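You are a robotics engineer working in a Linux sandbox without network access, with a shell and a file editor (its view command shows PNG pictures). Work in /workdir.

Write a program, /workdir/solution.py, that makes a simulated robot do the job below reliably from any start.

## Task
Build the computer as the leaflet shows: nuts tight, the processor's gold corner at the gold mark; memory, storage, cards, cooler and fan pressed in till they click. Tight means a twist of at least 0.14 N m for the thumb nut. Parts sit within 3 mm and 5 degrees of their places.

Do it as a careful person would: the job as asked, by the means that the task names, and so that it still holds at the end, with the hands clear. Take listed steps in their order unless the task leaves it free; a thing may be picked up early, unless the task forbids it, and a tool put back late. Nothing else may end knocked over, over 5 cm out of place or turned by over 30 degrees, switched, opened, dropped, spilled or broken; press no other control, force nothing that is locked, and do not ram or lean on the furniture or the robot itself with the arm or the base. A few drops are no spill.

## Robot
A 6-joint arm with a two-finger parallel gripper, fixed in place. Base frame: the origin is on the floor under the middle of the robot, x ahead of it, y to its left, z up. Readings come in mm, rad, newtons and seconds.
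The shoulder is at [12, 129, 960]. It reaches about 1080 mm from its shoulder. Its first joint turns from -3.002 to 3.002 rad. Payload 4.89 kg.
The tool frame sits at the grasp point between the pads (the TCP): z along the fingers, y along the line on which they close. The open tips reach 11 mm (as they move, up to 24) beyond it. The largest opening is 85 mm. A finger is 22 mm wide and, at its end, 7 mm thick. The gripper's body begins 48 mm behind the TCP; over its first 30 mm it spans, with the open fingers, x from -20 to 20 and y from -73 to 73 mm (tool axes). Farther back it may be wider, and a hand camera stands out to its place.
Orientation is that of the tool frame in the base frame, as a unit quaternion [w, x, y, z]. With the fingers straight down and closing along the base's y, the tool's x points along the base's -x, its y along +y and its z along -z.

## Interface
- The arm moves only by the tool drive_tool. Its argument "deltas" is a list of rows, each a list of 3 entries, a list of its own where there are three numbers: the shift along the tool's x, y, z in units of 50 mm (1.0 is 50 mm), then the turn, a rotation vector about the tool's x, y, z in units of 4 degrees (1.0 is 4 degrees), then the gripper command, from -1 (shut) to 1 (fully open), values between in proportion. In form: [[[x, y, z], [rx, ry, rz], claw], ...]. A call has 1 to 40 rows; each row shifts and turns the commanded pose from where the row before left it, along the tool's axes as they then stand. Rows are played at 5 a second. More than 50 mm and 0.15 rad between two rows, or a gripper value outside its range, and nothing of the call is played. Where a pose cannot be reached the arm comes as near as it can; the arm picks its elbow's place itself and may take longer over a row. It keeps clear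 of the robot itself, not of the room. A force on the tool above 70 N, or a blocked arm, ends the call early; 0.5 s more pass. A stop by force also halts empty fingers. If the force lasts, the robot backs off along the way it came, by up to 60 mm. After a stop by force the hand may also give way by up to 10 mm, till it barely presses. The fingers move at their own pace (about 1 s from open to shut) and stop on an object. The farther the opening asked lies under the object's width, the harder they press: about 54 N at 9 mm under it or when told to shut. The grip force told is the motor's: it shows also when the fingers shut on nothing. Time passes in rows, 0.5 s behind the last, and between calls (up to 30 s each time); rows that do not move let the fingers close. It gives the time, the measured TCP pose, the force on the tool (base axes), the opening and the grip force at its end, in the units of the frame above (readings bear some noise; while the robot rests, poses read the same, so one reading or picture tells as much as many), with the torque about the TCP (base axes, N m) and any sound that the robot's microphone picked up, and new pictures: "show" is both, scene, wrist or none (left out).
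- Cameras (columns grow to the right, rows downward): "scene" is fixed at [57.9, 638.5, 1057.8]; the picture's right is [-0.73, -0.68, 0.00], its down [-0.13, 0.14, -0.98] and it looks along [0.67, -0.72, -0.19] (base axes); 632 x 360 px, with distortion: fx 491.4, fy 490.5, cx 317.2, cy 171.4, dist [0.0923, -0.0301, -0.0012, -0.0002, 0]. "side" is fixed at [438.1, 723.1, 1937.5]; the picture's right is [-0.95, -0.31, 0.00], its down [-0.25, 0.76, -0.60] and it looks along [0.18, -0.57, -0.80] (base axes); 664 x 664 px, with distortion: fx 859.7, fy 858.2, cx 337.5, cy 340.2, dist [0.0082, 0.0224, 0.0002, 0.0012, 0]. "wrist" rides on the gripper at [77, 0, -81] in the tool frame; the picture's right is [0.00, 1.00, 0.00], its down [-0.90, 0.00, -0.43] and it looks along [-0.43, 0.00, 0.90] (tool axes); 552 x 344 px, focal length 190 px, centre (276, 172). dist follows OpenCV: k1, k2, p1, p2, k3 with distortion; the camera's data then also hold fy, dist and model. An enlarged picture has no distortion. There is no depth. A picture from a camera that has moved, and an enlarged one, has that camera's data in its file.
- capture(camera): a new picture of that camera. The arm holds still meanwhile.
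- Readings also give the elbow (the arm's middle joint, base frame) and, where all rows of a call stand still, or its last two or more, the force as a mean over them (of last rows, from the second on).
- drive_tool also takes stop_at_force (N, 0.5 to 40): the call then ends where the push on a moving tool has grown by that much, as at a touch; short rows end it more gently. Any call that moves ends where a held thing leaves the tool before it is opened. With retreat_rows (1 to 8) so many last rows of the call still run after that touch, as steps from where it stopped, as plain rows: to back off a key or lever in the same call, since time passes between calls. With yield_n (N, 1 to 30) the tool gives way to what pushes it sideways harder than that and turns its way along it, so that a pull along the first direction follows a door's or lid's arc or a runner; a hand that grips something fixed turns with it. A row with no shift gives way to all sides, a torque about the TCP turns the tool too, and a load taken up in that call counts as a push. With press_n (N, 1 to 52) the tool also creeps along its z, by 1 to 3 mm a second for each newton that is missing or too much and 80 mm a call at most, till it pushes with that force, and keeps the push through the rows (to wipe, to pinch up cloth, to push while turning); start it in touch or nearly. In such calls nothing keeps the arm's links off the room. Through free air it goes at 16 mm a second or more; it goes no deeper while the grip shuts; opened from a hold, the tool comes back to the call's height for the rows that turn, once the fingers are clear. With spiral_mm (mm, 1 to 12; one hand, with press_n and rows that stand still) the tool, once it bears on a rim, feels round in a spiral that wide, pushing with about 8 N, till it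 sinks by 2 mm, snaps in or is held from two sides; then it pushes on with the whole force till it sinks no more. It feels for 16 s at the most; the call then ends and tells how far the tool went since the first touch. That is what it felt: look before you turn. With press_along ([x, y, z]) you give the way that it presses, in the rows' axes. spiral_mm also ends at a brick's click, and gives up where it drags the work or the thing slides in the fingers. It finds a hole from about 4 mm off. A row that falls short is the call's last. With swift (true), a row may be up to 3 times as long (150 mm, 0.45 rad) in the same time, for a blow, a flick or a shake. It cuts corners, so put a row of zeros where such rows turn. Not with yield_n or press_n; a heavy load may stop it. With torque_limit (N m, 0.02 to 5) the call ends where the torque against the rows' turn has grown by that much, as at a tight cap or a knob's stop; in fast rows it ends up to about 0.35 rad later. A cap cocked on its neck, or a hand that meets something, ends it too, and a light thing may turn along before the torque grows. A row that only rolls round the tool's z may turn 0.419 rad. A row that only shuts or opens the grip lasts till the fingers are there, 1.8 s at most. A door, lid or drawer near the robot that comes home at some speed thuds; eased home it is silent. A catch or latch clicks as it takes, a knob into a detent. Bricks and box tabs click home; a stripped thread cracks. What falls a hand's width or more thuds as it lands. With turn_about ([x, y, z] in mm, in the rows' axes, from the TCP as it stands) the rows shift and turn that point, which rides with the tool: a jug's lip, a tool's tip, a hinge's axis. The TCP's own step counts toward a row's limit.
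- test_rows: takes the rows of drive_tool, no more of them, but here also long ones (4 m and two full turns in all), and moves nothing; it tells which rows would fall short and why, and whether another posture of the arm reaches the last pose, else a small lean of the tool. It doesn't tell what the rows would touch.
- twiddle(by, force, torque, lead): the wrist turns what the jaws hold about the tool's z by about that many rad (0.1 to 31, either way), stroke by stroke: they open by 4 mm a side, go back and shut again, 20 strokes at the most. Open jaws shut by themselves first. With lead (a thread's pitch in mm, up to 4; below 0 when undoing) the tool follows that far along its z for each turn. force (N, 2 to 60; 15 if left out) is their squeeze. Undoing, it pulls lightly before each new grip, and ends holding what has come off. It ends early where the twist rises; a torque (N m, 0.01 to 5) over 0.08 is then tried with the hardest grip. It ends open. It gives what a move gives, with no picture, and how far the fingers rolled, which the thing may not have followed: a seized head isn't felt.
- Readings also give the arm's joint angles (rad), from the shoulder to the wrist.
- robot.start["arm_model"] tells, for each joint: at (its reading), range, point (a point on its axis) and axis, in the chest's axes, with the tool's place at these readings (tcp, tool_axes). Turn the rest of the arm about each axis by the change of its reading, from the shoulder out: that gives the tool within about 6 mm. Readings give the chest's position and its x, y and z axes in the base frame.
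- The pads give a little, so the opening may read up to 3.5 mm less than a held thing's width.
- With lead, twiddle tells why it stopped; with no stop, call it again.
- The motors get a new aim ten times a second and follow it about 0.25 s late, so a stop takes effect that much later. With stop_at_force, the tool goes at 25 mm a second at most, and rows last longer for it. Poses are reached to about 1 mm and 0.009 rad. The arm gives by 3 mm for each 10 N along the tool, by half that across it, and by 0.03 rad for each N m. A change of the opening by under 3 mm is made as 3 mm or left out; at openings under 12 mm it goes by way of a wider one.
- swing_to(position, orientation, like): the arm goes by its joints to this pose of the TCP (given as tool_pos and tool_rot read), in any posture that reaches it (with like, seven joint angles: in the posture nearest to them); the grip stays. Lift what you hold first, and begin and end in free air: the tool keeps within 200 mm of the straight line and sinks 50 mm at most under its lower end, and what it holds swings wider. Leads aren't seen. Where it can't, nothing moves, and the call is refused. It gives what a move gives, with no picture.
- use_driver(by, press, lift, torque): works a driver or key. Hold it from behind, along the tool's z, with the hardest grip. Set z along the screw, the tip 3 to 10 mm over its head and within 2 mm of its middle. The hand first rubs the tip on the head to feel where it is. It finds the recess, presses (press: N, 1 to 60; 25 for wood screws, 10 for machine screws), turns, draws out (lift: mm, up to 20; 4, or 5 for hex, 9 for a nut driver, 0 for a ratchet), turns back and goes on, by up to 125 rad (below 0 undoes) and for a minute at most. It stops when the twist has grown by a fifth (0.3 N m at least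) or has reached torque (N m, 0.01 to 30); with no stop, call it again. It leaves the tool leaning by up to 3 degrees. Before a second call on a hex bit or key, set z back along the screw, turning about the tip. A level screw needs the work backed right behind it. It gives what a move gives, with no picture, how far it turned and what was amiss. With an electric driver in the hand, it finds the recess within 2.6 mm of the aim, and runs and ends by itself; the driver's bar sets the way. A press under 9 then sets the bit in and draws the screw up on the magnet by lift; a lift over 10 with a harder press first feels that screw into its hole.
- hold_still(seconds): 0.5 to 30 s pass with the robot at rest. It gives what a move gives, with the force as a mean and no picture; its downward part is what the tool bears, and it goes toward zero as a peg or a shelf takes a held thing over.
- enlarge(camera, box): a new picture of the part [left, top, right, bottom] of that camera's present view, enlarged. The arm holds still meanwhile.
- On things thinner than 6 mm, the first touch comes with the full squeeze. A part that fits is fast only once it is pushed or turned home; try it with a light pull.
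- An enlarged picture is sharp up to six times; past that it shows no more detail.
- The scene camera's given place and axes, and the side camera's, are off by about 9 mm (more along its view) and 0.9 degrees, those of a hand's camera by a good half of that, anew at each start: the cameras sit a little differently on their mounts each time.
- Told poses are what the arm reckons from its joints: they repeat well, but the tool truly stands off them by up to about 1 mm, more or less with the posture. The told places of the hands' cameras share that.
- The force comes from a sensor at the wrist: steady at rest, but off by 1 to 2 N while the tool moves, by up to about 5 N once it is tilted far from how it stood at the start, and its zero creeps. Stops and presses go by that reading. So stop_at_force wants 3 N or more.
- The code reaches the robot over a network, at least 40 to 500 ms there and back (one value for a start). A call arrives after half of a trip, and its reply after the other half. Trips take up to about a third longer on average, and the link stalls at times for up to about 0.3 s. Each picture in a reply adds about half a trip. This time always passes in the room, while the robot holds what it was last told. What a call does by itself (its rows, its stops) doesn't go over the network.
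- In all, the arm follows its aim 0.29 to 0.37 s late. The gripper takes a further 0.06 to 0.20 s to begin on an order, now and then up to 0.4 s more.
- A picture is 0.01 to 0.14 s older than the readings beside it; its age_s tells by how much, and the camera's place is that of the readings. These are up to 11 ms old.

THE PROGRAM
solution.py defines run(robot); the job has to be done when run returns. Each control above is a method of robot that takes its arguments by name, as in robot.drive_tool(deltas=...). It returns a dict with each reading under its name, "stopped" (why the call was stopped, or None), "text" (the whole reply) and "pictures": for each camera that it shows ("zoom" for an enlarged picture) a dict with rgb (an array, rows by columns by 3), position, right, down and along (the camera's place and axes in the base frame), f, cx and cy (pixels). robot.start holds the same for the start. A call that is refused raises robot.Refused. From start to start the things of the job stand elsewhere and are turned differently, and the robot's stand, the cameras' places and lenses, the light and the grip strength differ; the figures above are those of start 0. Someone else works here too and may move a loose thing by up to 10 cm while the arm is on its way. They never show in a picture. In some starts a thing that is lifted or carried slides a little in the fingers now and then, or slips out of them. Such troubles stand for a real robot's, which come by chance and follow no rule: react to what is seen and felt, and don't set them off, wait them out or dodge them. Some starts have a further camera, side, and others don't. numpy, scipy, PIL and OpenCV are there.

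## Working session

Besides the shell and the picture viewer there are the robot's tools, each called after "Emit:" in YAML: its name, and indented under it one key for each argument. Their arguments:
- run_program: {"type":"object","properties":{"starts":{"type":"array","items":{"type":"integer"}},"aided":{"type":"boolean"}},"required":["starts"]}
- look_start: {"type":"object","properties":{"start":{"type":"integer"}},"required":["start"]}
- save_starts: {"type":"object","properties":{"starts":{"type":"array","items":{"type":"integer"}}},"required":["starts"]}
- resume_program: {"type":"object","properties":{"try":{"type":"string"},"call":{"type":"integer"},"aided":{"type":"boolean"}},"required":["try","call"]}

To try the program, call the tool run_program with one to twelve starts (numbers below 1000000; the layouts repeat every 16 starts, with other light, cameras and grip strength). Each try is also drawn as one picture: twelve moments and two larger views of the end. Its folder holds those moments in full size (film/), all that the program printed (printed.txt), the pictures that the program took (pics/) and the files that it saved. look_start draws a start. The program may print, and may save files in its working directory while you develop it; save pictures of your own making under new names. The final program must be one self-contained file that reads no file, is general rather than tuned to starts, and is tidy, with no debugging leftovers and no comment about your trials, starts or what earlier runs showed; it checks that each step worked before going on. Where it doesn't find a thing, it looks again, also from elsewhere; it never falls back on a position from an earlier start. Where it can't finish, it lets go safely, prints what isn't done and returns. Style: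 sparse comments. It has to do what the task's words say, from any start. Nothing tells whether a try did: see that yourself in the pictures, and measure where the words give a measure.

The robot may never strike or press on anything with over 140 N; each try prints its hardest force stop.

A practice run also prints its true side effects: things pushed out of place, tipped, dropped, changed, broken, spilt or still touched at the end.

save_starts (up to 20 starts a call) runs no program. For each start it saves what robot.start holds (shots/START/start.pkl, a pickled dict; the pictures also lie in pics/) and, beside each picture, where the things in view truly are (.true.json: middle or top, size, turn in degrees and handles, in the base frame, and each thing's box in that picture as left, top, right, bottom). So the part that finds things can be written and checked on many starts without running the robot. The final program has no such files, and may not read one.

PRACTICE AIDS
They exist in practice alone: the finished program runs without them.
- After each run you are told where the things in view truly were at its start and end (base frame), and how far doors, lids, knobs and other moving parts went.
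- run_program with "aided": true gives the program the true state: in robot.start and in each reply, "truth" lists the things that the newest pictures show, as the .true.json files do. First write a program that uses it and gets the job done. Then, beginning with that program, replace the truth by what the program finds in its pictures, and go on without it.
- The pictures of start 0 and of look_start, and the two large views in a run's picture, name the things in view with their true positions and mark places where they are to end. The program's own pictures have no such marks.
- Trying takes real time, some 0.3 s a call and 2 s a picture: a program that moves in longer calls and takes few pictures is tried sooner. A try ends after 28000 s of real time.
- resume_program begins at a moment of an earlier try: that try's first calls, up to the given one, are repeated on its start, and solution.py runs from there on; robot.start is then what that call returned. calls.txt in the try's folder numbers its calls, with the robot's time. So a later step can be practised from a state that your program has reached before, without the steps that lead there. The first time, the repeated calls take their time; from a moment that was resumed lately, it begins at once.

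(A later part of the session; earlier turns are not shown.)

```bash
cd /workdir; cat src/c_parts.py src/d_arm.py
```

```text
# ---------------------------------------------------------------- the parts

STUDS = [(-99, -94), (99, -94), (99, 94), (-99, 94)]
TRAY_HEIGHT, STUD_TOP, SPACER_HEIGHT, BOARD_TOP, PAD_HEIGHT = 10.0, 27.5, 14.0, 1.6, 12.0
BAY, DRIVE_SLOT = (152.5, 0), (207.6, 0)
SOCKET, STORAGE_FRAME, LONG_SLOT, SHORT_SLOT = (-20, 35), (-25, -31.2), (-29.8, -56.3), (-39.9, -97.3)
MEMORY_SLOTS = [(50.3, 25.8), (75.3, 25.8)]
RACK_SLOTS = {'memory stick 1': (0, -68, 64, 0.9, 7), 'memory stick 2': (0, -28, 64, 0.9, 7),
              'network card': (-65, 18, 20, 1, 16), 'graphics card': (-15, 73, 42, 1, 7),
              'drive': (40, 18, 50, 3.7, 15)}
RACK_PLACES = {name: (x, y, 0) for name, (x, y, *_) in RACK_SLOTS.items()}


def tray_shape():
    s = Shape(3).rect(-117.5, 226.6, -113, 113, 0).solid(-117.5, 226.6, -113, 113, -TRAY_HEIGHT, 0)
    for x, y in STUDS:
        s.rod(x, y, 1, STUD_TOP - 2, 2.4).solid(x - 2, x + 2, y - 2, y + 2, 0, STUD_TOP)
    s.paint(PALE, (-80, 0, 80), (-90, 0, 90), 0).paint(DARK, (202.3, 213), (-40, -15, 15, 40), 18)
    return s.walls(*BAY, 20.7, 75.6, 2.9, 0, 16).walls(*DRIVE_SLOT, 4.1, 50.6, 2.5, 0, 18)


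def rack_shape():
    s = Shape(3).rect(-95, 95, -85, 85, 0).solid(-95, 95, -85, 85, -3, 0).box(-60, 61, 58, 64.3, 0, 10, foot=False)
    for x, y, length, opening, height in RACK_SLOTS.values():
        for side in (-1, 1):
            s.box(x - length, x + length, *sorted((y + side * opening, y + side * (opening + 6))), 0, height, foot=False)
    return s.paint(BLUE, (-85, -40, 0, 40, 85), (-80, -48, -5, 40), 0)


def leaflet_shape():
    s = Shape(6).rect(-210, 210, 0, 310, 0).solid(-215, 215, -2, 325, -6, 0)
    return s.paint(PALE, (-206, 206), (20, 60, 120), 0).paint(PALE, np.linspace(-200, 200, 7), 4, 0)


def board_shape():
    s = Shape().rect(-110, 110, -105, 105, BOARD_TOP).solid(-110, 110, -105, 105, 0, BOARD_TOP)
    for x, y in STUDS:
        s.circle((x, y, BOARD_TOP), 3.1)
    s.box(-109.1, -85.3, -44.7, 54.3, BOARD_TOP, 30.7).box(94.3, 105.4, -30, 30, BOARD_TOP, 15.1)
    s.box(36.3, 66, -92.3, -82.3, BOARD_TOP, 9)
    x, y = SOCKET
    s.box(x - 22.6, x + 22.6, y - 26.9, y + 26.9, BOARD_TOP, 4.2).rect(x - 17.1, x + 17.1, y - 20.6, y + 20.6, 4.7)
    s.rect(x - 5, x + 5, y - 6.1, y + 6.1, 4.7)
    for side in (-1, 1):
        s.box(*sorted((x + 19.3 * side, x + 22 * side)), y - 25.7, y + 25.7, 4.2, 6.6, foot=False)
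        for end in (y - 25.7, y + 23):
            s.box(*sorted((x + 11.3 * side, x + 19.3 * side)), end, end + 2.7, 4.2, 6.6, foot=False)
        post = x + 34 * side
        s.drum(post, y, BOARD_TOP, 15, 4.9).rod(post, y, 15, 24, 2.5).solid(post - 2, post + 2, y - 2, y + 2, 15, 26)
    for k in range(8):
        s.circle((-74, 72 - 11 * k, 9.1), 2.9).solid(-76.3, -71.7, 69.7 - 11 * k, 74.3 - 11 * k, BOARD_TOP, 9.1)
    s.walls(*STORAGE_FRAME, 40.5, 11.5, 2, BOARD_TOP, 4)
    s.walls(*LONG_SLOT, 42.5, 1.3, 2.5, BOARD_TOP, 7.8).walls(*SHORT_SLOT, 10.4, 1.2, 2.4, BOARD_TOP, 7.8)
    for slot in MEMORY_SLOTS:
        s.walls(*slot, 1.1, 64.3, 2.5, BOARD_TOP, 8.1)
    s.paint(GOLD, (x - 11, x + 11), (y - 14, y + 14), 4.7).paint(PALE, 100, (-20, 0, 20), 15.1)
    return s.paint(GREEN, (-70, 30, 90), (-75, -48, 100), BOARD_TOP)


def ring_shape(radius, foot, top, colour):
    s = Shape(1).drum(0, 0, foot, top, radius).circle((0, 0, top), 2.9).solid(-4, 4, -4, 4, 0, top)
    face, side = 0.35 * (radius + 2.9), 0.71 * radius
    return s.paint(colour, (-face, face), (-face, face), top).paint(colour, (-side, side), (-side, side), (7, 11))


def processor_shape():
    s = Shape(1).box(-18.6, 18.6, -22.5, 22.5, 0, 1.2).box(-15.5, 15.5, -18.2, 18.2, 1.2, 4.2)
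    return s.paint(GREEN, (-12, 0, 12), (-20.6, 20.6), 1.2).paint(GOLD, (-13.5, -12), (-16, -14.5), 4.2)


def pad_shape():
    return Shape(1.5).box(-28, 28, -30.2, 30.2, 0, 1.8).paint(BLUE, (-25, 25), (-27, 0, 27), 1.8)


def storage_shape():
    s = Shape(2.5).box(-39.9, 39.9, -10.9, 10.9, 0, 6).paint(COPPER, (-35, -12, 12, 35), (-6, -2, 2, 6), 14)
    for y in range(-10, 11, 4):
        s.box(-39.9, 39.9, y - 1, y + 1, 6, 14, foot=False)
    return s


def memory_shape():
    s = Shape(1.5).box(-66.3, 66.3, -2.8, 2.8, 7, 35.5).box(-50, 50, -3.1, 3.1, 29.5, 36)
    s.paint(PALE, (-40, -20, 20, 40), 0, 36).paint(NAVY, (-58, 58), 0, 35.5).paint(PALE, (-40, 0, 40), (-3.1, 3.1), 33)
    s.paint(NAVY, (-60, -30, 0, 30, 60), (-2.8, 2.8), (12, 24))
    return s.box(-64, 64, -0.7, 0.7, 0, 7)


def cooler_shape():
    s = Shape().box(-20, 20, -22, 22, 0, 5.8).box(-42, 42, -9, 9, 5.8, 8.7).box(-20, 20, -41.4, 41.4, 31.3, 105)
    s.box(20, 48.9, -43, 43, 26.8, 29.8).solid(-11, 11, -20, 20, 8.7, 31.3)
    for side in (-1, 1):
        s.circle((34 * side, 0, 5.8), 3.1).circle((34 * side, 0, 8.7), 3.1)
        s.box(20, 48.9, *sorted((40.5 * side, 43 * side)), 29.8, 64.3, foot=False)
        s.box(46.2, 48.9, *sorted((34.7 * side, 40.5 * side)), 29.8, 64.3, foot=False)
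        s.circle((9, 28.5 * side, 105), 3).circle((-9, 28.5 * side, 105), 3)
    s.paint(COPPER, (-12, 0, 12), (-22, 22), 3).paint(COPPER, (-12, 12), (-14, 14), 0)
    s.paint(COPPER, (-9, 9), (-28.5, 28.5), 105)
    return s.paint(DARK, (27, 42), (-43, 43), (36, 58)).paint(DARK, 35, (-25, 0, 25), (26.8, 29.8))


def fan_shape():
    s = Shape().box(-12.5, 12.5, -39.7, 39.7, -39.7, 39.7)
    s.paint(BROWN, (-12.5, 12.5), (-14, 0, 14), (-14, 0, 14)).paint(PALE, (-12.5, 12.5), (-35, 35), (-35, 35))
    s.paint(PALE, 0, (-25, 25), (-39.7, 39.7)).paint(PALE, 0, (-39.7, 39.7), (-25, 25))
    return s.circle((-12.5, 0, 0), 37.7, Y, Z).circle((12.5, 0, 0), 37.7, Y, Z)


def graphics_shape():
    s = Shape(1.5).box(-50, 85, -0.8, 0.8, 8, 68).box(-44.5, 81.5, -15.5, -0.8, 10, 68).rect(-40, 78, -15.4, -3, 68.2)
    s.paint(COPPER, (-30, 0, 30, 70), -9, 68.2).paint(DARK, (-40, 18, 77), -15.5, (16, 58))
    return s.box(-52, -50, -17.2, 1.5, 8, 77).box(-42, 42, -0.8, 0.8, 0, 8)


def network_shape():
    s = Shape(1).box(-35, 25, -0.8, 0.8, 8, 58).box(-20, 15, -3.8, -0.8, 25, 53)
    s.paint(RED, (-28, 20), (-0.8, 0.8), (20, 35, 50))
    return s.box(-37, -35, -5.8, 1.8, 8, 70).box(-10, 10, -0.8, 0.8, 0, 8)


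def drive_shape():
    s = Shape(1.5).box(-49.8, 49.8, -3.5, 3.5, 0, 69.7)
    for y in (-3.5, 3.5):
        s.loop([(-35.3, y, 24.7), (35.3, y, 24.7), (35.3, y, 61.5), (-35.3, y, 61.5)])
    return s.paint(GOLD, (-25, 0, 25), (-3.5, 3.5), 57).paint(DARK, (-43, 43), (-3.5, 3.5), (30, 60))


def supply_shape():
    s = Shape().box(-19.7, 19.7, -74.8, 74.8, 0, 81.7).paint(DARK, (-12, 12), (-65, -22, 22, 65), 81.7)
    return s.paint(DARK, (-19.7, 19.7), (-65, 65), (15, 70)).paint(DARK, 0, (-74.8, 74.8), (15, 70))


UPRIGHT = np.eye(4)
OVER = turn(X, np.pi)
SIDES = [turn(X, side * 90 * DEG) for side in (-1, 1)]
END = turn(Y, 90 * DEG)
COOLER_SIDES = [turn(Y, -0.045) @ side for side in SIDES]


class Part:
    """A thing on the bench. Rests are the turns in which it can lie. Each sign is a way it may be laid out: its turn,
    the point whose colour (cue) gives it away, and how far that point may be from the patch of colour, whose area
    lies within bounds. Fold is its symmetry about its own vertical, 0 if it is round."""

    def __init__(self, name, shape, fold, rests, cue=None, bounds=None, signs=()):
        self.name, self.shape, self.fold, self.rests = name, shape, fold, rests
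        self.cue, self.bounds, self.signs = cue, bounds, signs
        self.kind = name.rstrip(' 1234')
        self.T, self.fixed, self.standing = None, False, False
        self.alike = [turn(Z, a) for a in np.linspace(0, 2 * np.pi, fold or 18, endpoint=False)]
        if self.kind == 'fan':
            self.alike = [half @ turn(X, k * np.pi / 2) for half in self.alike for k in range(4)]
        if self.kind == 'spacer':
            self.alike += [shift(z=SPACER_HEIGHT) @ OVER @ S for S in self.alike]

    @property
    def middle(self):
        return apply(self.T, self.shape.middle)

    def resting(self, rest):
        """The pose in which it lies that way on the origin."""
        x, y, _ = apply(rest, self.shape.middle)
        return shift(-x, -y, -self.shape.corners(rest)[:, 2].min()) @ rest


def make_parts():
    parts = [
        Part('tray', tray_shape(), 1, [], BLACK, (1100, 6000), [(UPRIGHT, (*DRIVE_SLOT, 10), 12)]),
        Part('rack', rack_shape(), 1, [], BLUE, (15000, 60000), [(UPRIGHT, (0, 0, 0), 40)]),
        Part('mainboard', board_shape(), 1, [UPRIGHT], GOLD, (700, 3000), [(UPRIGHT, (*SOCKET, 4.7), 6)]),
        Part('pad', pad_shape(), 2, [], BLUE, (300, 8000), [(UPRIGHT, (0, 0, 2), 14)]),
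        Part('processor', processor_shape(), 1, [UPRIGHT, OVER], GOLD, (15, 150), [(UPRIGHT, (-12.5, -15, 4.2), 5)]),
        Part('storage module', storage_shape(), 2, [UPRIGHT, SIDES[0], OVER], COPPER, (900, 5000),
             [(UPRIGHT, (0, 0, 9), 14)]),
        Part('fan', fan_shape(), 2, [END, UPRIGHT], BROWN, (400, 8000),
             [(END, (-10, 0, 0), 16), (UPRIGHT, (0, 0, 0), 24)]),
        Part('power supply', supply_shape(), 2, [UPRIGHT, END, SIDES[0]], BLACK, (3000, 45000),
             [(UPRIGHT, (0, 0, 50), 50)]),
        Part('memory stick 1', memory_shape(), 2, SIDES[:1]),
        Part('memory stick 2', memory_shape(), 2, SIDES[:1]),
        Part('network card', network_shape(), 1, SIDES),
        Part('graphics card', graphics_shape(), 1, SIDES),
        Part('drive', drive_shape(), 2, SIDES[:1])]
    for k in range(1, 5):
        parts += [Part(f'nut {k}', ring_shape(10.4, 5.6, 14.8, RED), 0, [UPRIGHT, END, OVER], RED, (120, 1100),
                       [(UPRIGHT, (0, 0, 9), 8)]),
                  Part(f'spacer {k}', ring_shape(6.4, 0, SPACER_HEIGHT, GOLD), 0, [UPRIGHT, END], GOLD, (40, 600),
                       [(UPRIGHT, (0, 0, 8), 6)])]
    parts.append(Part('cooler', cooler_shape(), 1, [UPRIGHT, *COOLER_SIDES, END, turn(Y, -77 * DEG), OVER], COPPER,
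                      (15, 4000), [(side, (0, 0, 10), 22) for side in COOLER_SIDES]
                      + [(UPRIGHT, (9, 28.5, 105), 6), (UPRIGHT, (0, 0, 8), 22)]))
    return {part.name: part for part in parts}


class Seat:
    """Where a part belongs on its base. It meets its guides at depth above that, and is in them below inside.
    A tall part is slid to and fro to find a slot; one that has to pass close by its base is held aside till then."""

    def __init__(self, name, base, T, depth, inside, clicks=False, slot=False, aside=0.0):
        self.name, self.base, self.T, self.depth, self.inside = name, base, T, depth, inside
        self.clicks, self.slot, self.aside = clicks, slot, aside


def make_seats():
    """In the order of the leaflet."""
    across, board_level = 90 * DEG, SPACER_HEIGHT + BOARD_TOP
    seats = [Seat(f'spacer {k}', 'tray', shift(*stud), STUD_TOP, 3) for k, stud in enumerate(STUDS, 1)]
    seats.append(Seat('mainboard', 'tray', shift(z=SPACER_HEIGHT), STUD_TOP - SPACER_HEIGHT, 3))
    seats += [Seat(f'nut {k}', 'tray', shift(*stud, board_level), STUD_TOP - board_level, 8.5)
              for k, stud in enumerate(STUDS, 1)]
    seats.append(Seat('storage module', 'mainboard', shift(*STORAGE_FRAME, BOARD_TOP), 2.4, 2, clicks=True))
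    seats.append(Seat('processor', 'mainboard', shift(*SOCKET, 4.6), 2.0, 1.3))
    seats += [Seat(f'memory stick {k}', 'mainboard', flat(*slot, BOARD_TOP, across), 8.6, 3.4, clicks=True, slot=True)
              for k, slot in enumerate(MEMORY_SLOTS, 1)]
    return seats + [
        Seat('cooler', 'mainboard', shift(*SOCKET, 8.8), 13.4, 7, clicks=True),
        Seat('fan', 'cooler', shift(33.3, 0, 69.5), 35.5, 16, clicks=True, slot=True, aside=6),
        Seat('network card', 'mainboard', shift(*SHORT_SLOT, BOARD_TOP), 8.6, 3.8, clicks=True, slot=True),
        Seat('graphics card', 'mainboard', shift(*LONG_SLOT, BOARD_TOP), 8.6, 3.6, clicks=True, slot=True),
        Seat('drive', 'tray', flat(*DRIVE_SLOT, 0, across), 18.0, 2.5, slot=True),
        Seat('power supply', 'tray', shift(*BAY), 16.0, 3)]


# ---------------------------------------------------------------- the arm

CAMERA = pose((77.1, 0, -81.7), [[0, -0.90288, -0.42989], [1, 0, 0], [0, -0.42989, 0.90288]])
DOWN = pose(rotation=np.diag([-1.0, 1, -1]))
SHOULDER = np.array([60.0, 0, 960])
UPPER_ARM, FOREARM, WRIST_SIDE, WRIST_AHEAD, WRIST_TO_TCP = 425.0, 392.0, 134.0, 100.0, 242.0
UPPER_ARM_SIDE, PEDESTAL_ROOM = 138.0, 335.0
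FULL_OPEN = 85.0
GIVE = 0.15


def hand(yaw, tilt=0.0):
    """The tool's turn with the camera looking toward yaw and the fingers leaning that way by tilt."""
    return turn(Z, yaw) @ turn(Y, -tilt) @ DOWN


def bearing(point):
    return np.arctan2(point[1] - SHOULDER[1], point[0] - SHOULDER[0])


def tip_reach(width):
    return np.interp(width, (0, 15, 25, 40, 55, 70, 85.3), (24.3, 24.6, 24.3, 23.0, 20.4, 16.5, 11.1))


@functools.lru_cache(None)
def hand_shape(width):
    s, half, tip = Shape(), width / 2, tip_reach(width)
    bent = 0.8 * (1 - width / FULL_OPEN)
    knuckle = 37 + 31.5 * np.cos(bent) + 4 * np.sin(bent), -93 + 31.5 * np.sin(bent) - 4 * np.cos(bent)
    joint = half + 32, tip - 49
    middle = (joint[0] + knuckle[0]) / 2, (joint[1] + knuckle[1]) / 2
    for x, inner, outer, back, front in (
            (6, half, half + 7.3, tip - 38, tip), (9.3, half, half + 7.3, tip - 38, tip - 1.7),
            (11, half, half + 7.3, tip - 38, tip - 5), (7.5, half + 7, half + 14.5, tip - 42, tip - 6),
            (14, half + 1, half + 20, tip - 50, tip - 37), (19.5, half + 1, joint[0], tip - 60, tip - 42)):
        s.solid(-x, x, inner, outer, back, front).solid(-x, x, -outer, -inner, back, front)
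    for y, back, front in ((max(joint[0], middle[0]), middle[1], -48),
                           (max(knuckle[0], middle[0]), knuckle[1] - 7, min(middle[1] + 5, -48))):
        s.solid(-20, 20, -y, y, back, front)
    s.solid(-39, 39, -28, 28, -290, -88).solid(-28, 28, -42, 42, -290, -70)
    return s.solid(-57, -28, -25, 25, -135, -80)


CAMERA_BODY = Shape().solid(63, 102, -17, 17, -123, -77).solid(30, 70, -8, 8, -138, -105)


def posture(T):
    """Joint angles, spare reach, and the points along the arm for a tool pose; None if out of reach."""
    z = T[:3, 2]
    wrist = T[:3, 3] - WRIST_TO_TCP * z - SHOULDER
    radius = np.hypot(*wrist[:2])
    if radius < 2 * WRIST_SIDE:
        return None
    pan = np.arctan2(wrist[1], wrist[0]) - np.arcsin(WRIST_SIDE / radius)
    out, left = np.array([np.cos(pan), np.sin(pan), 0]), np.array([-np.sin(pan), np.cos(pan), 0])
    if abs(z @ left) > 0.93:
        return None
    ahead = unit(cross(z, left))
    inner = wrist - WRIST_AHEAD * ahead - WRIST_SIDE * left
    span = np.linalg.norm(inner)
    spare = UPPER_ARM + FOREARM - span
    if spare < 1 or span < 200 or (inner[2] < -50 and inner @ out < PEDESTAL_ROOM):
        return None
    bend = np.arccos((span ** 2 - UPPER_ARM ** 2 - FOREARM ** 2) / (2 * UPPER_ARM * FOREARM))
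    lift = np.arctan2(inner @ out, inner[2]) - np.arctan2(FOREARM * np.sin(bend), UPPER_ARM + FOREARM * np.cos(bend))
    pitch = lift + bend + np.arctan2(ahead[2], ahead @ out)
    roll = np.arctan2(T[:3, 1] @ ahead, T[:3, 1] @ cross(ahead, z))
    if not -1.0 < pitch < 4.65:
        return None
    elbow = UPPER_ARM * (np.sin(lift) * out + np.cos(lift) * Z)
    joints = np.array([pan, lift, bend, pitch, np.arccos(z @ left), roll])
    points = [UPPER_ARM_SIDE * left, elbow + UPPER_ARM_SIDE * left, elbow, inner, inner + WRIST_SIDE * left, wrist]
    return joints, spare, SHOULDER + np.array(points)


def tool_pose(joints):
    pan, lift, bend, pitch, swing, roll = joints
    out, left = np.array([np.cos(pan), np.sin(pan), 0]), np.array([-np.sin(pan), np.cos(pan), 0])
    upper, fore = (np.sin(a) * out + np.cos(a) * Z for a in (lift, lift + bend))
    ahead = np.cos(pitch - lift - bend) * out + np.sin(pitch - lift - bend) * Z
    z = np.cos(swing) * left + np.sin(swing) * cross(left, ahead)
    y = np.sin(roll) * ahead + np.cos(roll) * cross(ahead, z)
    wrist = SHOULDER + UPPER_ARM * upper + FOREARM * fore + WRIST_SIDE * left + WRIST_AHEAD * ahead
    return pose(wrist + WRIST_TO_TCP * z, np.stack([cross(y, z), y, z], 1))


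def between(A, B, step=44.0, angle=0.13):
    """Poses on the straight line from A to B, without A."""
    distance, turned = gap(A, B)
    count = max(1, int(np.ceil(max(distance / step, turned / angle))))
    return [blend(A, B, t) for t in np.arange(1, count + 1) / count]


def polyline(*poses, step=44.0, angle=0.13):
    return [T for A, B in zip(poses, poses[1:]) if not np.allclose(A, B) for T in between(A, B, step, angle)]


def sweep(A, B):
    """Poses from A to B with all joints turning evenly."""
    a, b = posture(A)[0], posture(B)[0]
    coarse = [tool_pose(a + t * (b - a)) for t in np.linspace(0, 1, 7)]
    count = max(1, int(np.ceil(6 * max(np.max(np.divide(gap(P, Q), (44, 0.13))) for P, Q in zip(coarse, coarse[1:])))))
    return [tool_pose(a + t * (b - a)) for t in np.arange(1, count + 1) / count]


def lifted(T, height=0.0, least=0):
    """T raised by height, and drawn in toward the robot by least; then moved in, out or up as its reach needs."""
    inward = -unit((T[:3, 3] - SHOULDER) * (1, 1, 0))
    for more in range(0, 300, 4):
        for way in (inward, Z, -inward):
            up = shift(*(inward * least + way * more + Z * height)) @ T
            found = posture(up)
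            if found is not None and found[1] >= 3:
                return up
    raise Failed('a place is out of reach')


def hand_boxes(T, width):
    return np.concatenate([hand_shape(round(width)).boxes(T), CAMERA_BODY.boxes(T)])


def robot_boxes(T, width):
    points = posture(T)[2]
    links = []
    for a, b, radius in zip(points, points[1:], (62, 62, 48, 48, 48)):
        along = unit(b - a)
        across = unit(cross(along, (0.1, 0.2, 1)))
        links.append([(a + b) / 2, along, across, cross(along, across), (np.linalg.norm(b - a) / 2 + 45, radius, radius)])
    return np.concatenate([hand_boxes(T, width), links])


def robot_screens(T, width):
    boxes = robot_boxes(lifted(T), width) if posture(T) is None else robot_boxes(T, width)
    return [(Shape().solid(*np.c_[-box[4] - 1, box[4] + 1].ravel()), pose(box[0], box[1:4].T)) for box in boxes]


def lowest(boxes):
    return (boxes[:, 0, 2] - np.abs(boxes[:, 1:4, 2] * boxes[:, 4]).sum(1)).min()


def clearance(A, B, most=30.0):
    """A lower bound of the distance between two sets of boxes, negative where they overlap."""
    offset = B[None, :, 0] - A[:, None, 0]
    outside = np.maximum(np.abs(np.einsum('abk,bjk->abj', offset, B[:, 1:4])) - B[:, 4], 0)
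    i, j = np.nonzero(np.linalg.norm(outside, axis=2) < most + np.linalg.norm(A[:, 4], axis=1)[:, None])
    if not len(i):
        return most
    a, b = A[i, 1:4], B[j, 1:4]
    crossed = np.cross(a[:, :, None], b[:, None]).reshape(-1, 9, 3)
    axes = np.concatenate([a, b, crossed / (np.linalg.norm(crossed, axis=2, keepdims=True) + 1e-9)], 1)
    spans = np.concatenate([a * A[i, 4, :, None], b * B[j, 4, :, None]], 1)
    apart = np.abs(axes @ offset[i, j, :, None])[..., 0] - np.abs(axes @ spans.transpose(0, 2, 1)).sum(2)
    return min(most, np.where(np.abs(axes).sum(2) > 0.5, apart, -np.inf).max(1).min())


class Camera:
    """A camera's lens as told, and the corrections found for its place (mount) and its colour cast (white)."""

    def __init__(self, name, picture):
        self.name, self.told, self.size = name, camera_pose(picture), np.array(picture['rgb'].shape[1::-1], float)
        self.f, self.centre = picture['f'], np.array([picture['cx'], picture['cy']])
        self.distortion = picture.get('dist', (0, 0))[:2]
        self.mount, self.white = np.eye(4), np.ones(3)

    def frame(self, told, points, margin, most):
        """The zoom and the middle of a picture that holds these points with a margin around them."""
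        local = apply(inv(told @ self.mount), points)
        depth = np.maximum(local[:, 2:], 20)
        slope = local[:, :2] / depth
        spread = np.minimum((slope ** 2).sum(1, keepdims=True), 1)
        uv = self.f * slope * (1 + self.distortion[0] * spread + self.distortion[1] * spread ** 2) + self.centre
        border = self.f * margin / depth
        low, high = np.maximum((uv - border).min(0), 0), np.minimum((uv + border).max(0), self.size)
        return min(most, *(self.size / np.maximum(high - low, 1))), (low + high) / 2

    def shoot(self, robot, zoom, at):
        half = self.size / 2 / max(zoom, 1.01)
        at = np.clip(at, half, self.size - half)
        return robot.enlarge(camera=self.name, box=np.r_[at - half, at + half].tolist())['pictures']['zoom']

    def balance(self, views):
        white = np.median([view.rgb[::4, ::4] for view in views], axis=(0, 1, 2))
        self.white[:] = white / white.mean()


class Arm:
    """Tracks the commanded pose (aim) beside the measured one (at), and counts the catches heard."""

    def __init__(self, robot):
        self.robot = robot
        pictures = robot.start['pictures']
        pictures = {**pictures, **LENSES}  # dev
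        self.wrist, self.scene = Camera('wrist', pictures['wrist']), Camera('scene', pictures['scene'])
        self.snaps, self.pops, self.settled, self.least_width = 0, 0, 1, 0
        self.read(robot.start)
        self.aim, self.opening = self.at.copy(), FULL_OPEN

    def read(self, reply):
        w, x, y, z = reply['tool_rot']
        self.at = pose(reply['tool_pos'], Rotation.from_quat([x, y, z, w]).as_matrix())
        self.width, self.text, self.stopped = reply['width'], reply['text'], reply['stopped']
        self.force, self.torque = np.array(reply.get('mean force', reply['ft_force'])), np.array(reply['wrist_torque'])
        self.grip_force = reply['grip_force']  # dev
        self.listen(reply)

    def listen(self, reply):
        for line in reply['text'].splitlines():
            if line.startswith('heard'):
                self.snaps, self.pops = self.snaps + line.count('snap'), self.pops + line.count('pop')

    def play(self, path, **options):
        """Drives through the poses; False if something stopped it."""
        for first in range(0, len(path), 40):
            part = [self.aim] + path[first:first + 40]
            steps = [as_six(inv(A) @ B) for A, B in zip(part, part[1:])]
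            claw = float(np.clip(2 * self.opening / FULL_OPEN - 1, -1, 1))
            rows = [[(s[:3] / 50).tolist(), (s[3:] / (4 * DEG)).tolist(), claw] for s in steps]
            self.read(self.robot.drive_tool(deltas=rows, **options))
            log('play', self, part, options)  # dev
            self.aim = part[-1]
            short = bool(self.stopped) or 'out of reach' in self.text
            if short or 'press_n' in options:
                self.aim, self.settled = self.at.copy(), 0
            if "on the row's line" in self.text:
                fine = [T for A, B in zip(part, part[1:]) for T in between(A, B, 0.2, 0.002)]
                self.aim = min(fine, key=lambda T: np.dot(gap(T, self.at), (1, 30)))
            if self.least_width > 0 and (self.width < self.least_width or 'left the tool' in self.text):
                raise Lost('it slipped from the fingers')
            if short:
                return False
        return True

    def line(self, *targets, step=44.0, angle=0.13, rest=0, **options):
        return self.play(polyline(self.aim, *targets, step=step, angle=angle) + [targets[-1]] * rest, **options)

    def glide(self, path):
        """A move through free air that ends at rest. Where it ends tells what the arm truly aims at."""
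        goal = path[-1]
        for _ in range(3):
            if not self.play(path + [goal]):
                raise Failed('the arm was stopped on its way')
            distance, angle = gap(self.at, goal)
            off = distance > 1.8 or angle > 0.018
            self.settled = 1 if off else min(self.settled + 1, 4)
            self.aim = blend(self.aim, self.at, 1 / self.settled)
            if not off:
                break
            path = between(self.aim, goal)

    def move(self, *targets, step=44.0):
        self.glide(polyline(self.aim, *targets, step=step) or [self.aim])

    def push(self, force, rows, sideways=(0, 0, 0), **options):
        """Pushes straight down till the wrist reads that force, and meanwhile shifts sideways."""
        path = [shift(*np.multiply(sideways, (k + 1) / rows)) @ self.aim for k in range(rows)]
        self.play(path, press_n=float(np.clip(force, 1, 52)), press_along=(-self.aim[2, :3]).tolist(), **options)

    def press(self, force, idle):
        """Brings the downward push to that force and gives way to side loads; idle is the reading in free air."""
        more, along = idle[2] + force - self.force[2], self.aim[:3, 2]
        side = (self.force - idle) * (1, 1, 0)
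        side *= min(1, np.linalg.norm(side) / 4)
        self.push(idle[2] + force, 2 + int(abs(more) / 6), GIVE * (side - more * along[2] * along * (1, 1, 0)))

    def ease(self, idle):
        for _ in range(3):
            if self.force[2] > max(1, idle[2] + 1) + 2.5:
                self.press(1, idle)

    def grip(self, opening):
        self.opening = float(np.clip(opening, 0, FULL_OPEN))
        self.play([self.aim] * 2)

    def look(self, zoom, at):
        """A picture from the hand's camera, enlarged about a pixel."""
        screens = [(hand_shape(round(self.width)), self.at)]
        view = View(self.wrist.shoot(self.robot, zoom, at), self.at, screens, self.wrist.mount, self.wrist.white)
        log('look', self, view)  # dev
        return view

    def look_at(self, points, margin=8.0):
        return self.look(*self.wrist.frame(self.at @ CAMERA, points, margin, 5))

    def watch(self, points, margin):
        """A picture of these points from the fixed camera, with a mount of its own."""
        picture = self.scene.shoot(self.robot, *self.scene.frame(self.scene.told, points, margin, 6))
        view = View(picture, self.at, robot_screens(self.at, self.width), self.scene.mount.copy(), self.scene.white)
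        log('look', self, view, True)  # dev
        return view
```

```bash
cd /workdir; cat src/e_bench.py src/f_grips.py
```

```text
# ---------------------------------------------------------------- what stands where

DESK_GUESS = 740.0
ROOM = (Shape().solid(-1500, 540, -265, 600, -100, -TRAY_HEIGHT).solid(535, 640, -900, 600, -100, 1500)
        .solid(-900, -470, 5, 95, -TRAY_HEIGHT, 35))
LEAFLET_LEAN = turn(X, 62 * DEG)


class Bench:
    """The parts with their poses, as far as they are known, and the search for them in pictures."""

    def __init__(self):
        self.parts = make_parts()
        self.tray, self.rack, self.board = (self.parts[name] for name in ('tray', 'rack', 'mainboard'))
        self.tray.fixed = self.rack.fixed = True
        self.scenery = []

    @property
    def desk(self):
        return DESK_GUESS if self.tray.T is None else self.tray.T[2, 3] - TRAY_HEIGHT

    def loose(self):
        return [part for part in self.parts.values() if not part.fixed]

    def others(self, *without):
        return self.scenery + [(p.shape, p.T) for p in self.parts.values() if p.T is not None and p not in without]

    def obstacles(self, *without):
        room = [] if self.tray.T is None else [(ROOM, self.tray.T)]
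        floor = Shape().solid(-2000, 2000, -2000, 2000, 0, self.desk - (0 if not room else 60))
        return np.concatenate([shape.boxes(T) for shape, T in self.others(*without) + room + [(floor, np.eye(4))]])

    def on_desk(self, point):
        if self.tray.T is None:
            return np.hypot(*point[:2]) < 1300
        x, y, _ = apply(inv(self.tray.T), point)
        return -620 < x < 540 and -300 < y < 330

    def free_places(self, part):
        """Poses in which the part could be stood on the desk, with costs, the nearest first."""
        if not part.rests or not part.fold:
            return
        corners = part.shape.corners(UPRIGHT)
        middle = (corners.min(0) + corners.max(0)) / 2
        standing = shift(-middle[0], -middle[1], -corners[:, 2].min())
        now = apply(part.T, middle)
        spots = apply(self.tray.T, [(x, y, -TRAY_HEIGHT) for x in range(-440, 500, 20) for y in range(-230, 120, 20)])
        options = [(np.linalg.norm((spot - now)[:2]) / 100 + abs(k) / 12, spot, k * 15 * DEG)
                   for spot in spots for k in range(-11, 13)]
        others = np.concatenate([shape.boxes(T) for shape, T in self.others(part)])
        yaw, offered = yaw_of(part.T), []
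        for cost, spot, turned in sorted(options, key=lambda option: option[0]):
            T = flat(*spot, yaw + turned) @ standing
            x, y, _ = apply(inv(self.tray.T) @ T, corners).T
            if x.min() < -460 or x.max() > 510 or y.min() < -255:
                continue
            if not any(gap(T, other)[0] < 50 and gap(T, other)[1] < 0.1 for other in offered):
                if clearance(part.shape.boxes(T), others, 10) >= 10:
                    offered.append(T)
                    yield T, cost
                    if len(offered) > 150:
                        return

    def guesses(self, part, views, level):
        """Rough poses and search frames, one for each rest and each unexplained patch of the part's colour."""
        grounds = self.tray, self.rack, self.board, self.parts['pad']
        standing, all_others = self.others(part, *grounds), self.others(part)
        for rest, anchor, span in part.rests:
            height = apply(rest, anchor)[2] - part.shape.corners(rest)[:, 2].min()
            tried = []
            for view in views:
                for middle in view.blobs(part.cue, level + height, *part.area):
                    if not self.on_desk(middle) or any(np.linalg.norm(middle - other) < span for other in tried):
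                        continue
                    behind = view.on_level(view.project(middle[None]), level)
                    if not view.blocked(middle[None], all_others)[0] and not view.blocked(behind, standing)[0]:
                        tried.append(middle)
                        yield shift(*middle), shift(*anchor) @ inv(rest), span

    def find(self, part, views, level=None, shape=None, near=None):
        """The best fit of the part anywhere in these views, or None."""
        shape, others = shape or part.shape, self.others(part)
        sectors = 8 // part.fold if part.fold else 1
        rough = []
        for place, frame, span in self.guesses(part, views, self.desk if level is None else level):
            if near is not None and np.linalg.norm((place[:3, 3] - near[0])[:2]) > near[1]:
                continue
            spans, grain = (span, span, 0, 0, 0, np.pi / 8 if part.fold else 0), np.clip(span / 4, 1.5, 5)
            fits = [Fit(shape, place @ turn(Z, k * np.pi / 4) @ inv(frame), views, PLANAR, others, frame)
                    for k in range(sectors)]
            rough += [(fit.search(spans, grain), grain) for fit in fits]
        best, least = None, 0.45
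        for fit, grain in sorted(rough, key=lambda pair: -pair[0].score)[:8]:
            fit.search((grain, grain, 0, 0, 0, 0.08 if part.fold else 0), 1.5).refine((2, 1, 0.5))
            quality = fit.quality()
            say('    cand', part.name, fit.T[:3, 3].round(), round(fit.score, 2), round(fit.support, 2), round(fit.colour_match(), 2), fit.seen, round(quality, 2))  # dev
            if quality > least:
                best, least = fit, quality
        return best

    def find_leaflet(self, views):
        self.scenery = []
        start = self.tray.T @ shift(60, 195, -TRAY_HEIGHT) @ LEAFLET_LEAN
        fit = Fit(leaflet_shape(), start, views, (50, 50, 1e-3, 0.05, 1e-6, 1), self.others(), inv(LEAFLET_LEAN))
        fit.search((140, 65, 0, 0, 0, 0.2), 7).refine((4, 2, 1))
        say('leaflet', as_six(inv(self.tray.T) @ fit.T @ inv(LEAFLET_LEAN)), fit.support, fit.colour_match())  # dev
        self.scenery = [(fit.shape, fit.T if fit.support > 0.5 else start @ fit.frame @ shift(y=-50) @ LEAFLET_LEAN)]

    def find_rack(self, views):
        stocked = rack_shape()
        for name, place in RACK_PLACES.items():
            stocked.include(self.parts[name].shape, place)
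        fit = self.find(self.rack, views, shape=stocked)
        if fit is not None:
            self.rack.T = fit.T
            for name, place in RACK_PLACES.items():
                self.parts[name].T = fit.T @ shift(*place)
        return fit

    def find_loose(self, views):
        """Looks for all that lies on the desk and has no known place."""
        pad = self.parts['pad']
        for part in self.loose():
            if part.T is None:
                fit = self.find_on_pad(views) if part.name == 'processor' and pad.T is not None else None
                fit = self.find_in_rack(part, views) if part.name in RACK_PLACES else fit
                fit = fit or self.find(part, views)
                if fit is not None:
                    part.T = fit.T
                say('found', part.name, None if fit is None else (as_six(fit.T), round(fit.quality(), 2)))  # dev

    def find_in_rack(self, part, views):
        if self.rack.T is None:
            return None
        T = self.rack.T @ shift(*RACK_PLACES[part.name])
        fit = Fit(part.shape, T, views, (30, 2, 1, 0.03, 1e-6, 0.02), self.others(part))
        fit.search((30, 2, 0, 0, 0, 0), 1).refine()
        return fit if fit.quality() > 0.45 else None

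    def find_on_pad(self, views):
        processor, pad = self.parts['processor'], self.parts['pad']
        fits = [Fit(processor.shape, pad.T @ flat(0, 0, PAD_HEIGHT, k * np.pi / 2), views, PLANAR, self.others(processor))
                .search((8, 8, 0, 0, 0, 0.3), 1.5).refine() for k in range(4)]
        best = max(fits, key=Fit.quality)
        return best if best.quality() > 0.45 else None


# ---------------------------------------------------------------- where to take hold

PAD_DEPTH = 10.0
TILTS = (0, 8, -8, 15, -15, 22, -22, 30, -30)
STEEP = TILTS + (38, -38, 45, -45, 52, -52, 60, -60, 68, -68)


class Grip:
    """The tool's pose in a part's frame, with the fingers' ends around a point."""

    def __init__(self, point, width, gape, yaw, tilt, cost):
        self.point, self.yaw, self.tilt, self.width, self.gape = point, yaw * DEG, tilt * DEG, width, gape
        self.pads = shift(z=tip_reach(width) - PAD_DEPTH)
        self.T = shift(*point) @ hand(self.yaw, self.tilt) @ inv(self.pads)
        self.cost = cost + abs(tilt) / 15
        self.label = (point, yaw, tilt)  # dev

    def opening(self, angle=0.0):
        return min(FULL_OPEN, self.width + self.gape + 30 * abs(angle))


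def grips(points, width, gape, yaws=(0,), tilts=TILTS, cost=0.0):
    """Grips at these points, of which the first is the best."""
    return [Grip(point, width, gape, yaw, tilt, cost + np.linalg.norm(np.subtract(point, points[0])) / 20)
            for point in points for yaw in yaws for tilt in tilts]


GRIPS = {
    'spacer': grips([(0, 0, 13)], 12.8, 12),
    'nut': grips([(0, 0, 13)], 20.8, 11),
    'mainboard': grips([(-97.2, y, 20) for y in (4, -12, 20)], 23.8, 9, (90, -90)),
    'processor': grips([(0, 0, PAD_DEPTH + 1.9)], 36.4, 4.4, (0, 180), TILTS[:3]),
    'storage module': grips([(x, 0, 14) for x in (0, 14, -14)], 21.8, 10) + grips([(0, 0, 14)], 79.8, 6, (90,), cost=4),
    'memory stick': grips([(x, 0, 30) for x in (0, 15, -15, 30, -30, 42, -42)], 6.2, 9, (0,), STEEP),
    'graphics card': grips([(x, -7.3, 59) for x in (5, -10, 20, -25, -36)], 16.3, 10, (0, 180), STEEP),
    'network card': grips([(x, -1.5, z) for z in (50, 44) for x in (0, -9, 6)], 4.6, 9, (0, 180), STEEP),
    'drive': grips([(x, 0, 58) for x in (0, 15, -15, 30, -30)], 7, 10, (0,), STEEP),
    'power supply': grips([(0, y, 66) for y in (0, 12, -12)], 39.4, 12, (90,), STEEP),
    'cooler': grips([(0, y, 90) for y in (0, 12, -12, 24, -24)], 40, 12, (90, -90), STEEP),
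    'fan': grips([(x, 0, 22) for x in (0, 2, -2)], 79.5, 6, (0,), STEEP)}


def strain(tool, width, rise, obstacles):
    """How awkward the pose is for the hand: near the end of its reach, or near other things."""
    spare, roll = np.inf, 0.0
    for T in (raised(tool, rise), tool, tool @ shift(z=-40)):
        found = posture(T)
        if found is None or found[1] < 4 or abs(found[0][5]) > 2.85:
            return np.inf
        spare, roll = min(spare, found[1]), max(roll, abs(found[0][5]))
    if clearance(robot_boxes(tool, width), obstacles, 1) < -0.5:
        return np.inf
    room = clearance(robot_boxes(raised(tool, 5), width), obstacles, 6)
    return 0.7 * (6 - room) + 0.1 * max(0, 15 - spare) + 0.2 * roll


class Stance:
    """A grip on a part at one of its like poses. Where the arm can't reach a true grip, the jaws may stand askew
    by a little; the part lines up with them as it is lifted."""

    def __init__(self, grip, T, askew=np.zeros(3)):
        self.grip, self.T, self.askew, self.cost = grip, T, askew, np.inf
        self.opening = grip.opening(np.linalg.norm(askew))

    def tool(self):
        point = shift(*apply(self.T, self.grip.point))
        return point @ turn(self.askew) @ inv(point) @ self.T @ self.grip.T


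class Planner:
    """Chooses the grip that serves best at both ends of a part's way."""

    def __init__(self, part, choices, obstacles):
        self.part, self.obstacles = part, obstacles
        own = part.shape.boxes(UPRIGHT)
        self.choices = [grip for grip in sorted(choices, key=lambda grip: grip.cost) if 0.5 < clearance(
            np.r_[hand_shape(round(grip.opening())).boxes(grip.T), CAMERA_BODY.boxes(grip.T)], own, 1)]

    def leeways(self, T, grip):
        """Turns by which the jaws may stand askew, with their costs."""
        axis, angles, rate = Z, range(2, 26, 2) if self.part.name in RACK_PLACES else (), 0.6
        if self.part.kind == 'mainboard':
            axis, angles, rate = (T @ turn(Z, grip.yaw))[:3, 0], (2, 4, 6, 8), 1.0
        return [(np.zeros(3), 0)] + [(axis * side * a * DEG, 1 + rate * a) for a in angles for side in (1, -1)]

    def taking(self, grip, T):
        best = Stance(grip, T)
        for S in self.part.alike:
            for askew, extra in self.leeways(T @ S, grip):
                if extra < best.cost:
                    stance = Stance(grip, T @ S, askew)
                    stance.cost = extra + strain(stance.tool(), stance.opening, 20, self.obstacles)
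                    best = min(best, stance, key=lambda stance: stance.cost)
        return best

    def placing(self, grip, T, rise):
        stances = [Stance(grip, T @ S) for S in self.part.alike]
        for stance in stances:
            stance.cost = strain(stance.tool(), min(stance.opening, grip.width + 5), rise, self.obstacles)
        return min(stances, key=lambda stance: stance.cost)

    def best(self, taking, placing, least=np.inf):
        """The cost and both stances of the best grip."""
        found = least, None, None
        for grip in self.choices:
            if grip.cost < found[0]:
                end = placing(grip)
                if grip.cost + end.cost < found[0]:
                    start = taking(grip)
                    if grip.cost + end.cost + start.cost < found[0]:
                        found = grip.cost + end.cost + start.cost, start, end
        return found

    def plan(self, goal, rise, stops):
        """Stances for taking and placing, and whether they reach the goal or only a stop for a new grip."""
        taking = functools.cache(lambda grip: self.taking(grip, self.part.T))
        placing = functools.cache(lambda grip: self.placing(grip, goal, rise))
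        least, start, end = self.best(taking, placing)
        direct, tried = True, 0
        for stop, extra in stops if least > 7 else ():
            if extra + 4 >= least or (tried > 12 and start is not None):
                break
            onward = self.best(lambda grip: self.taking(grip, stop), placing, least - extra - 4)
            if onward[1] is not None:
                tried += 1
                leg = self.best(taking, lambda grip: self.placing(grip, stop, 20), least - extra - 4 - onward[0])
                if leg[1] is not None:
                    least, start, end, direct = extra + 4 + onward[0] + leg[0], leg[1], leg[2], False
        say('PLAN', self.part.name, start and (start.grip.label, round(np.linalg.norm(start.askew) / DEG)), round(least, 1), direct, tried)  # dev
        if start is None:
            raise Failed(f'found no way to grip the {self.part.name}')
        return start, end, direct
```

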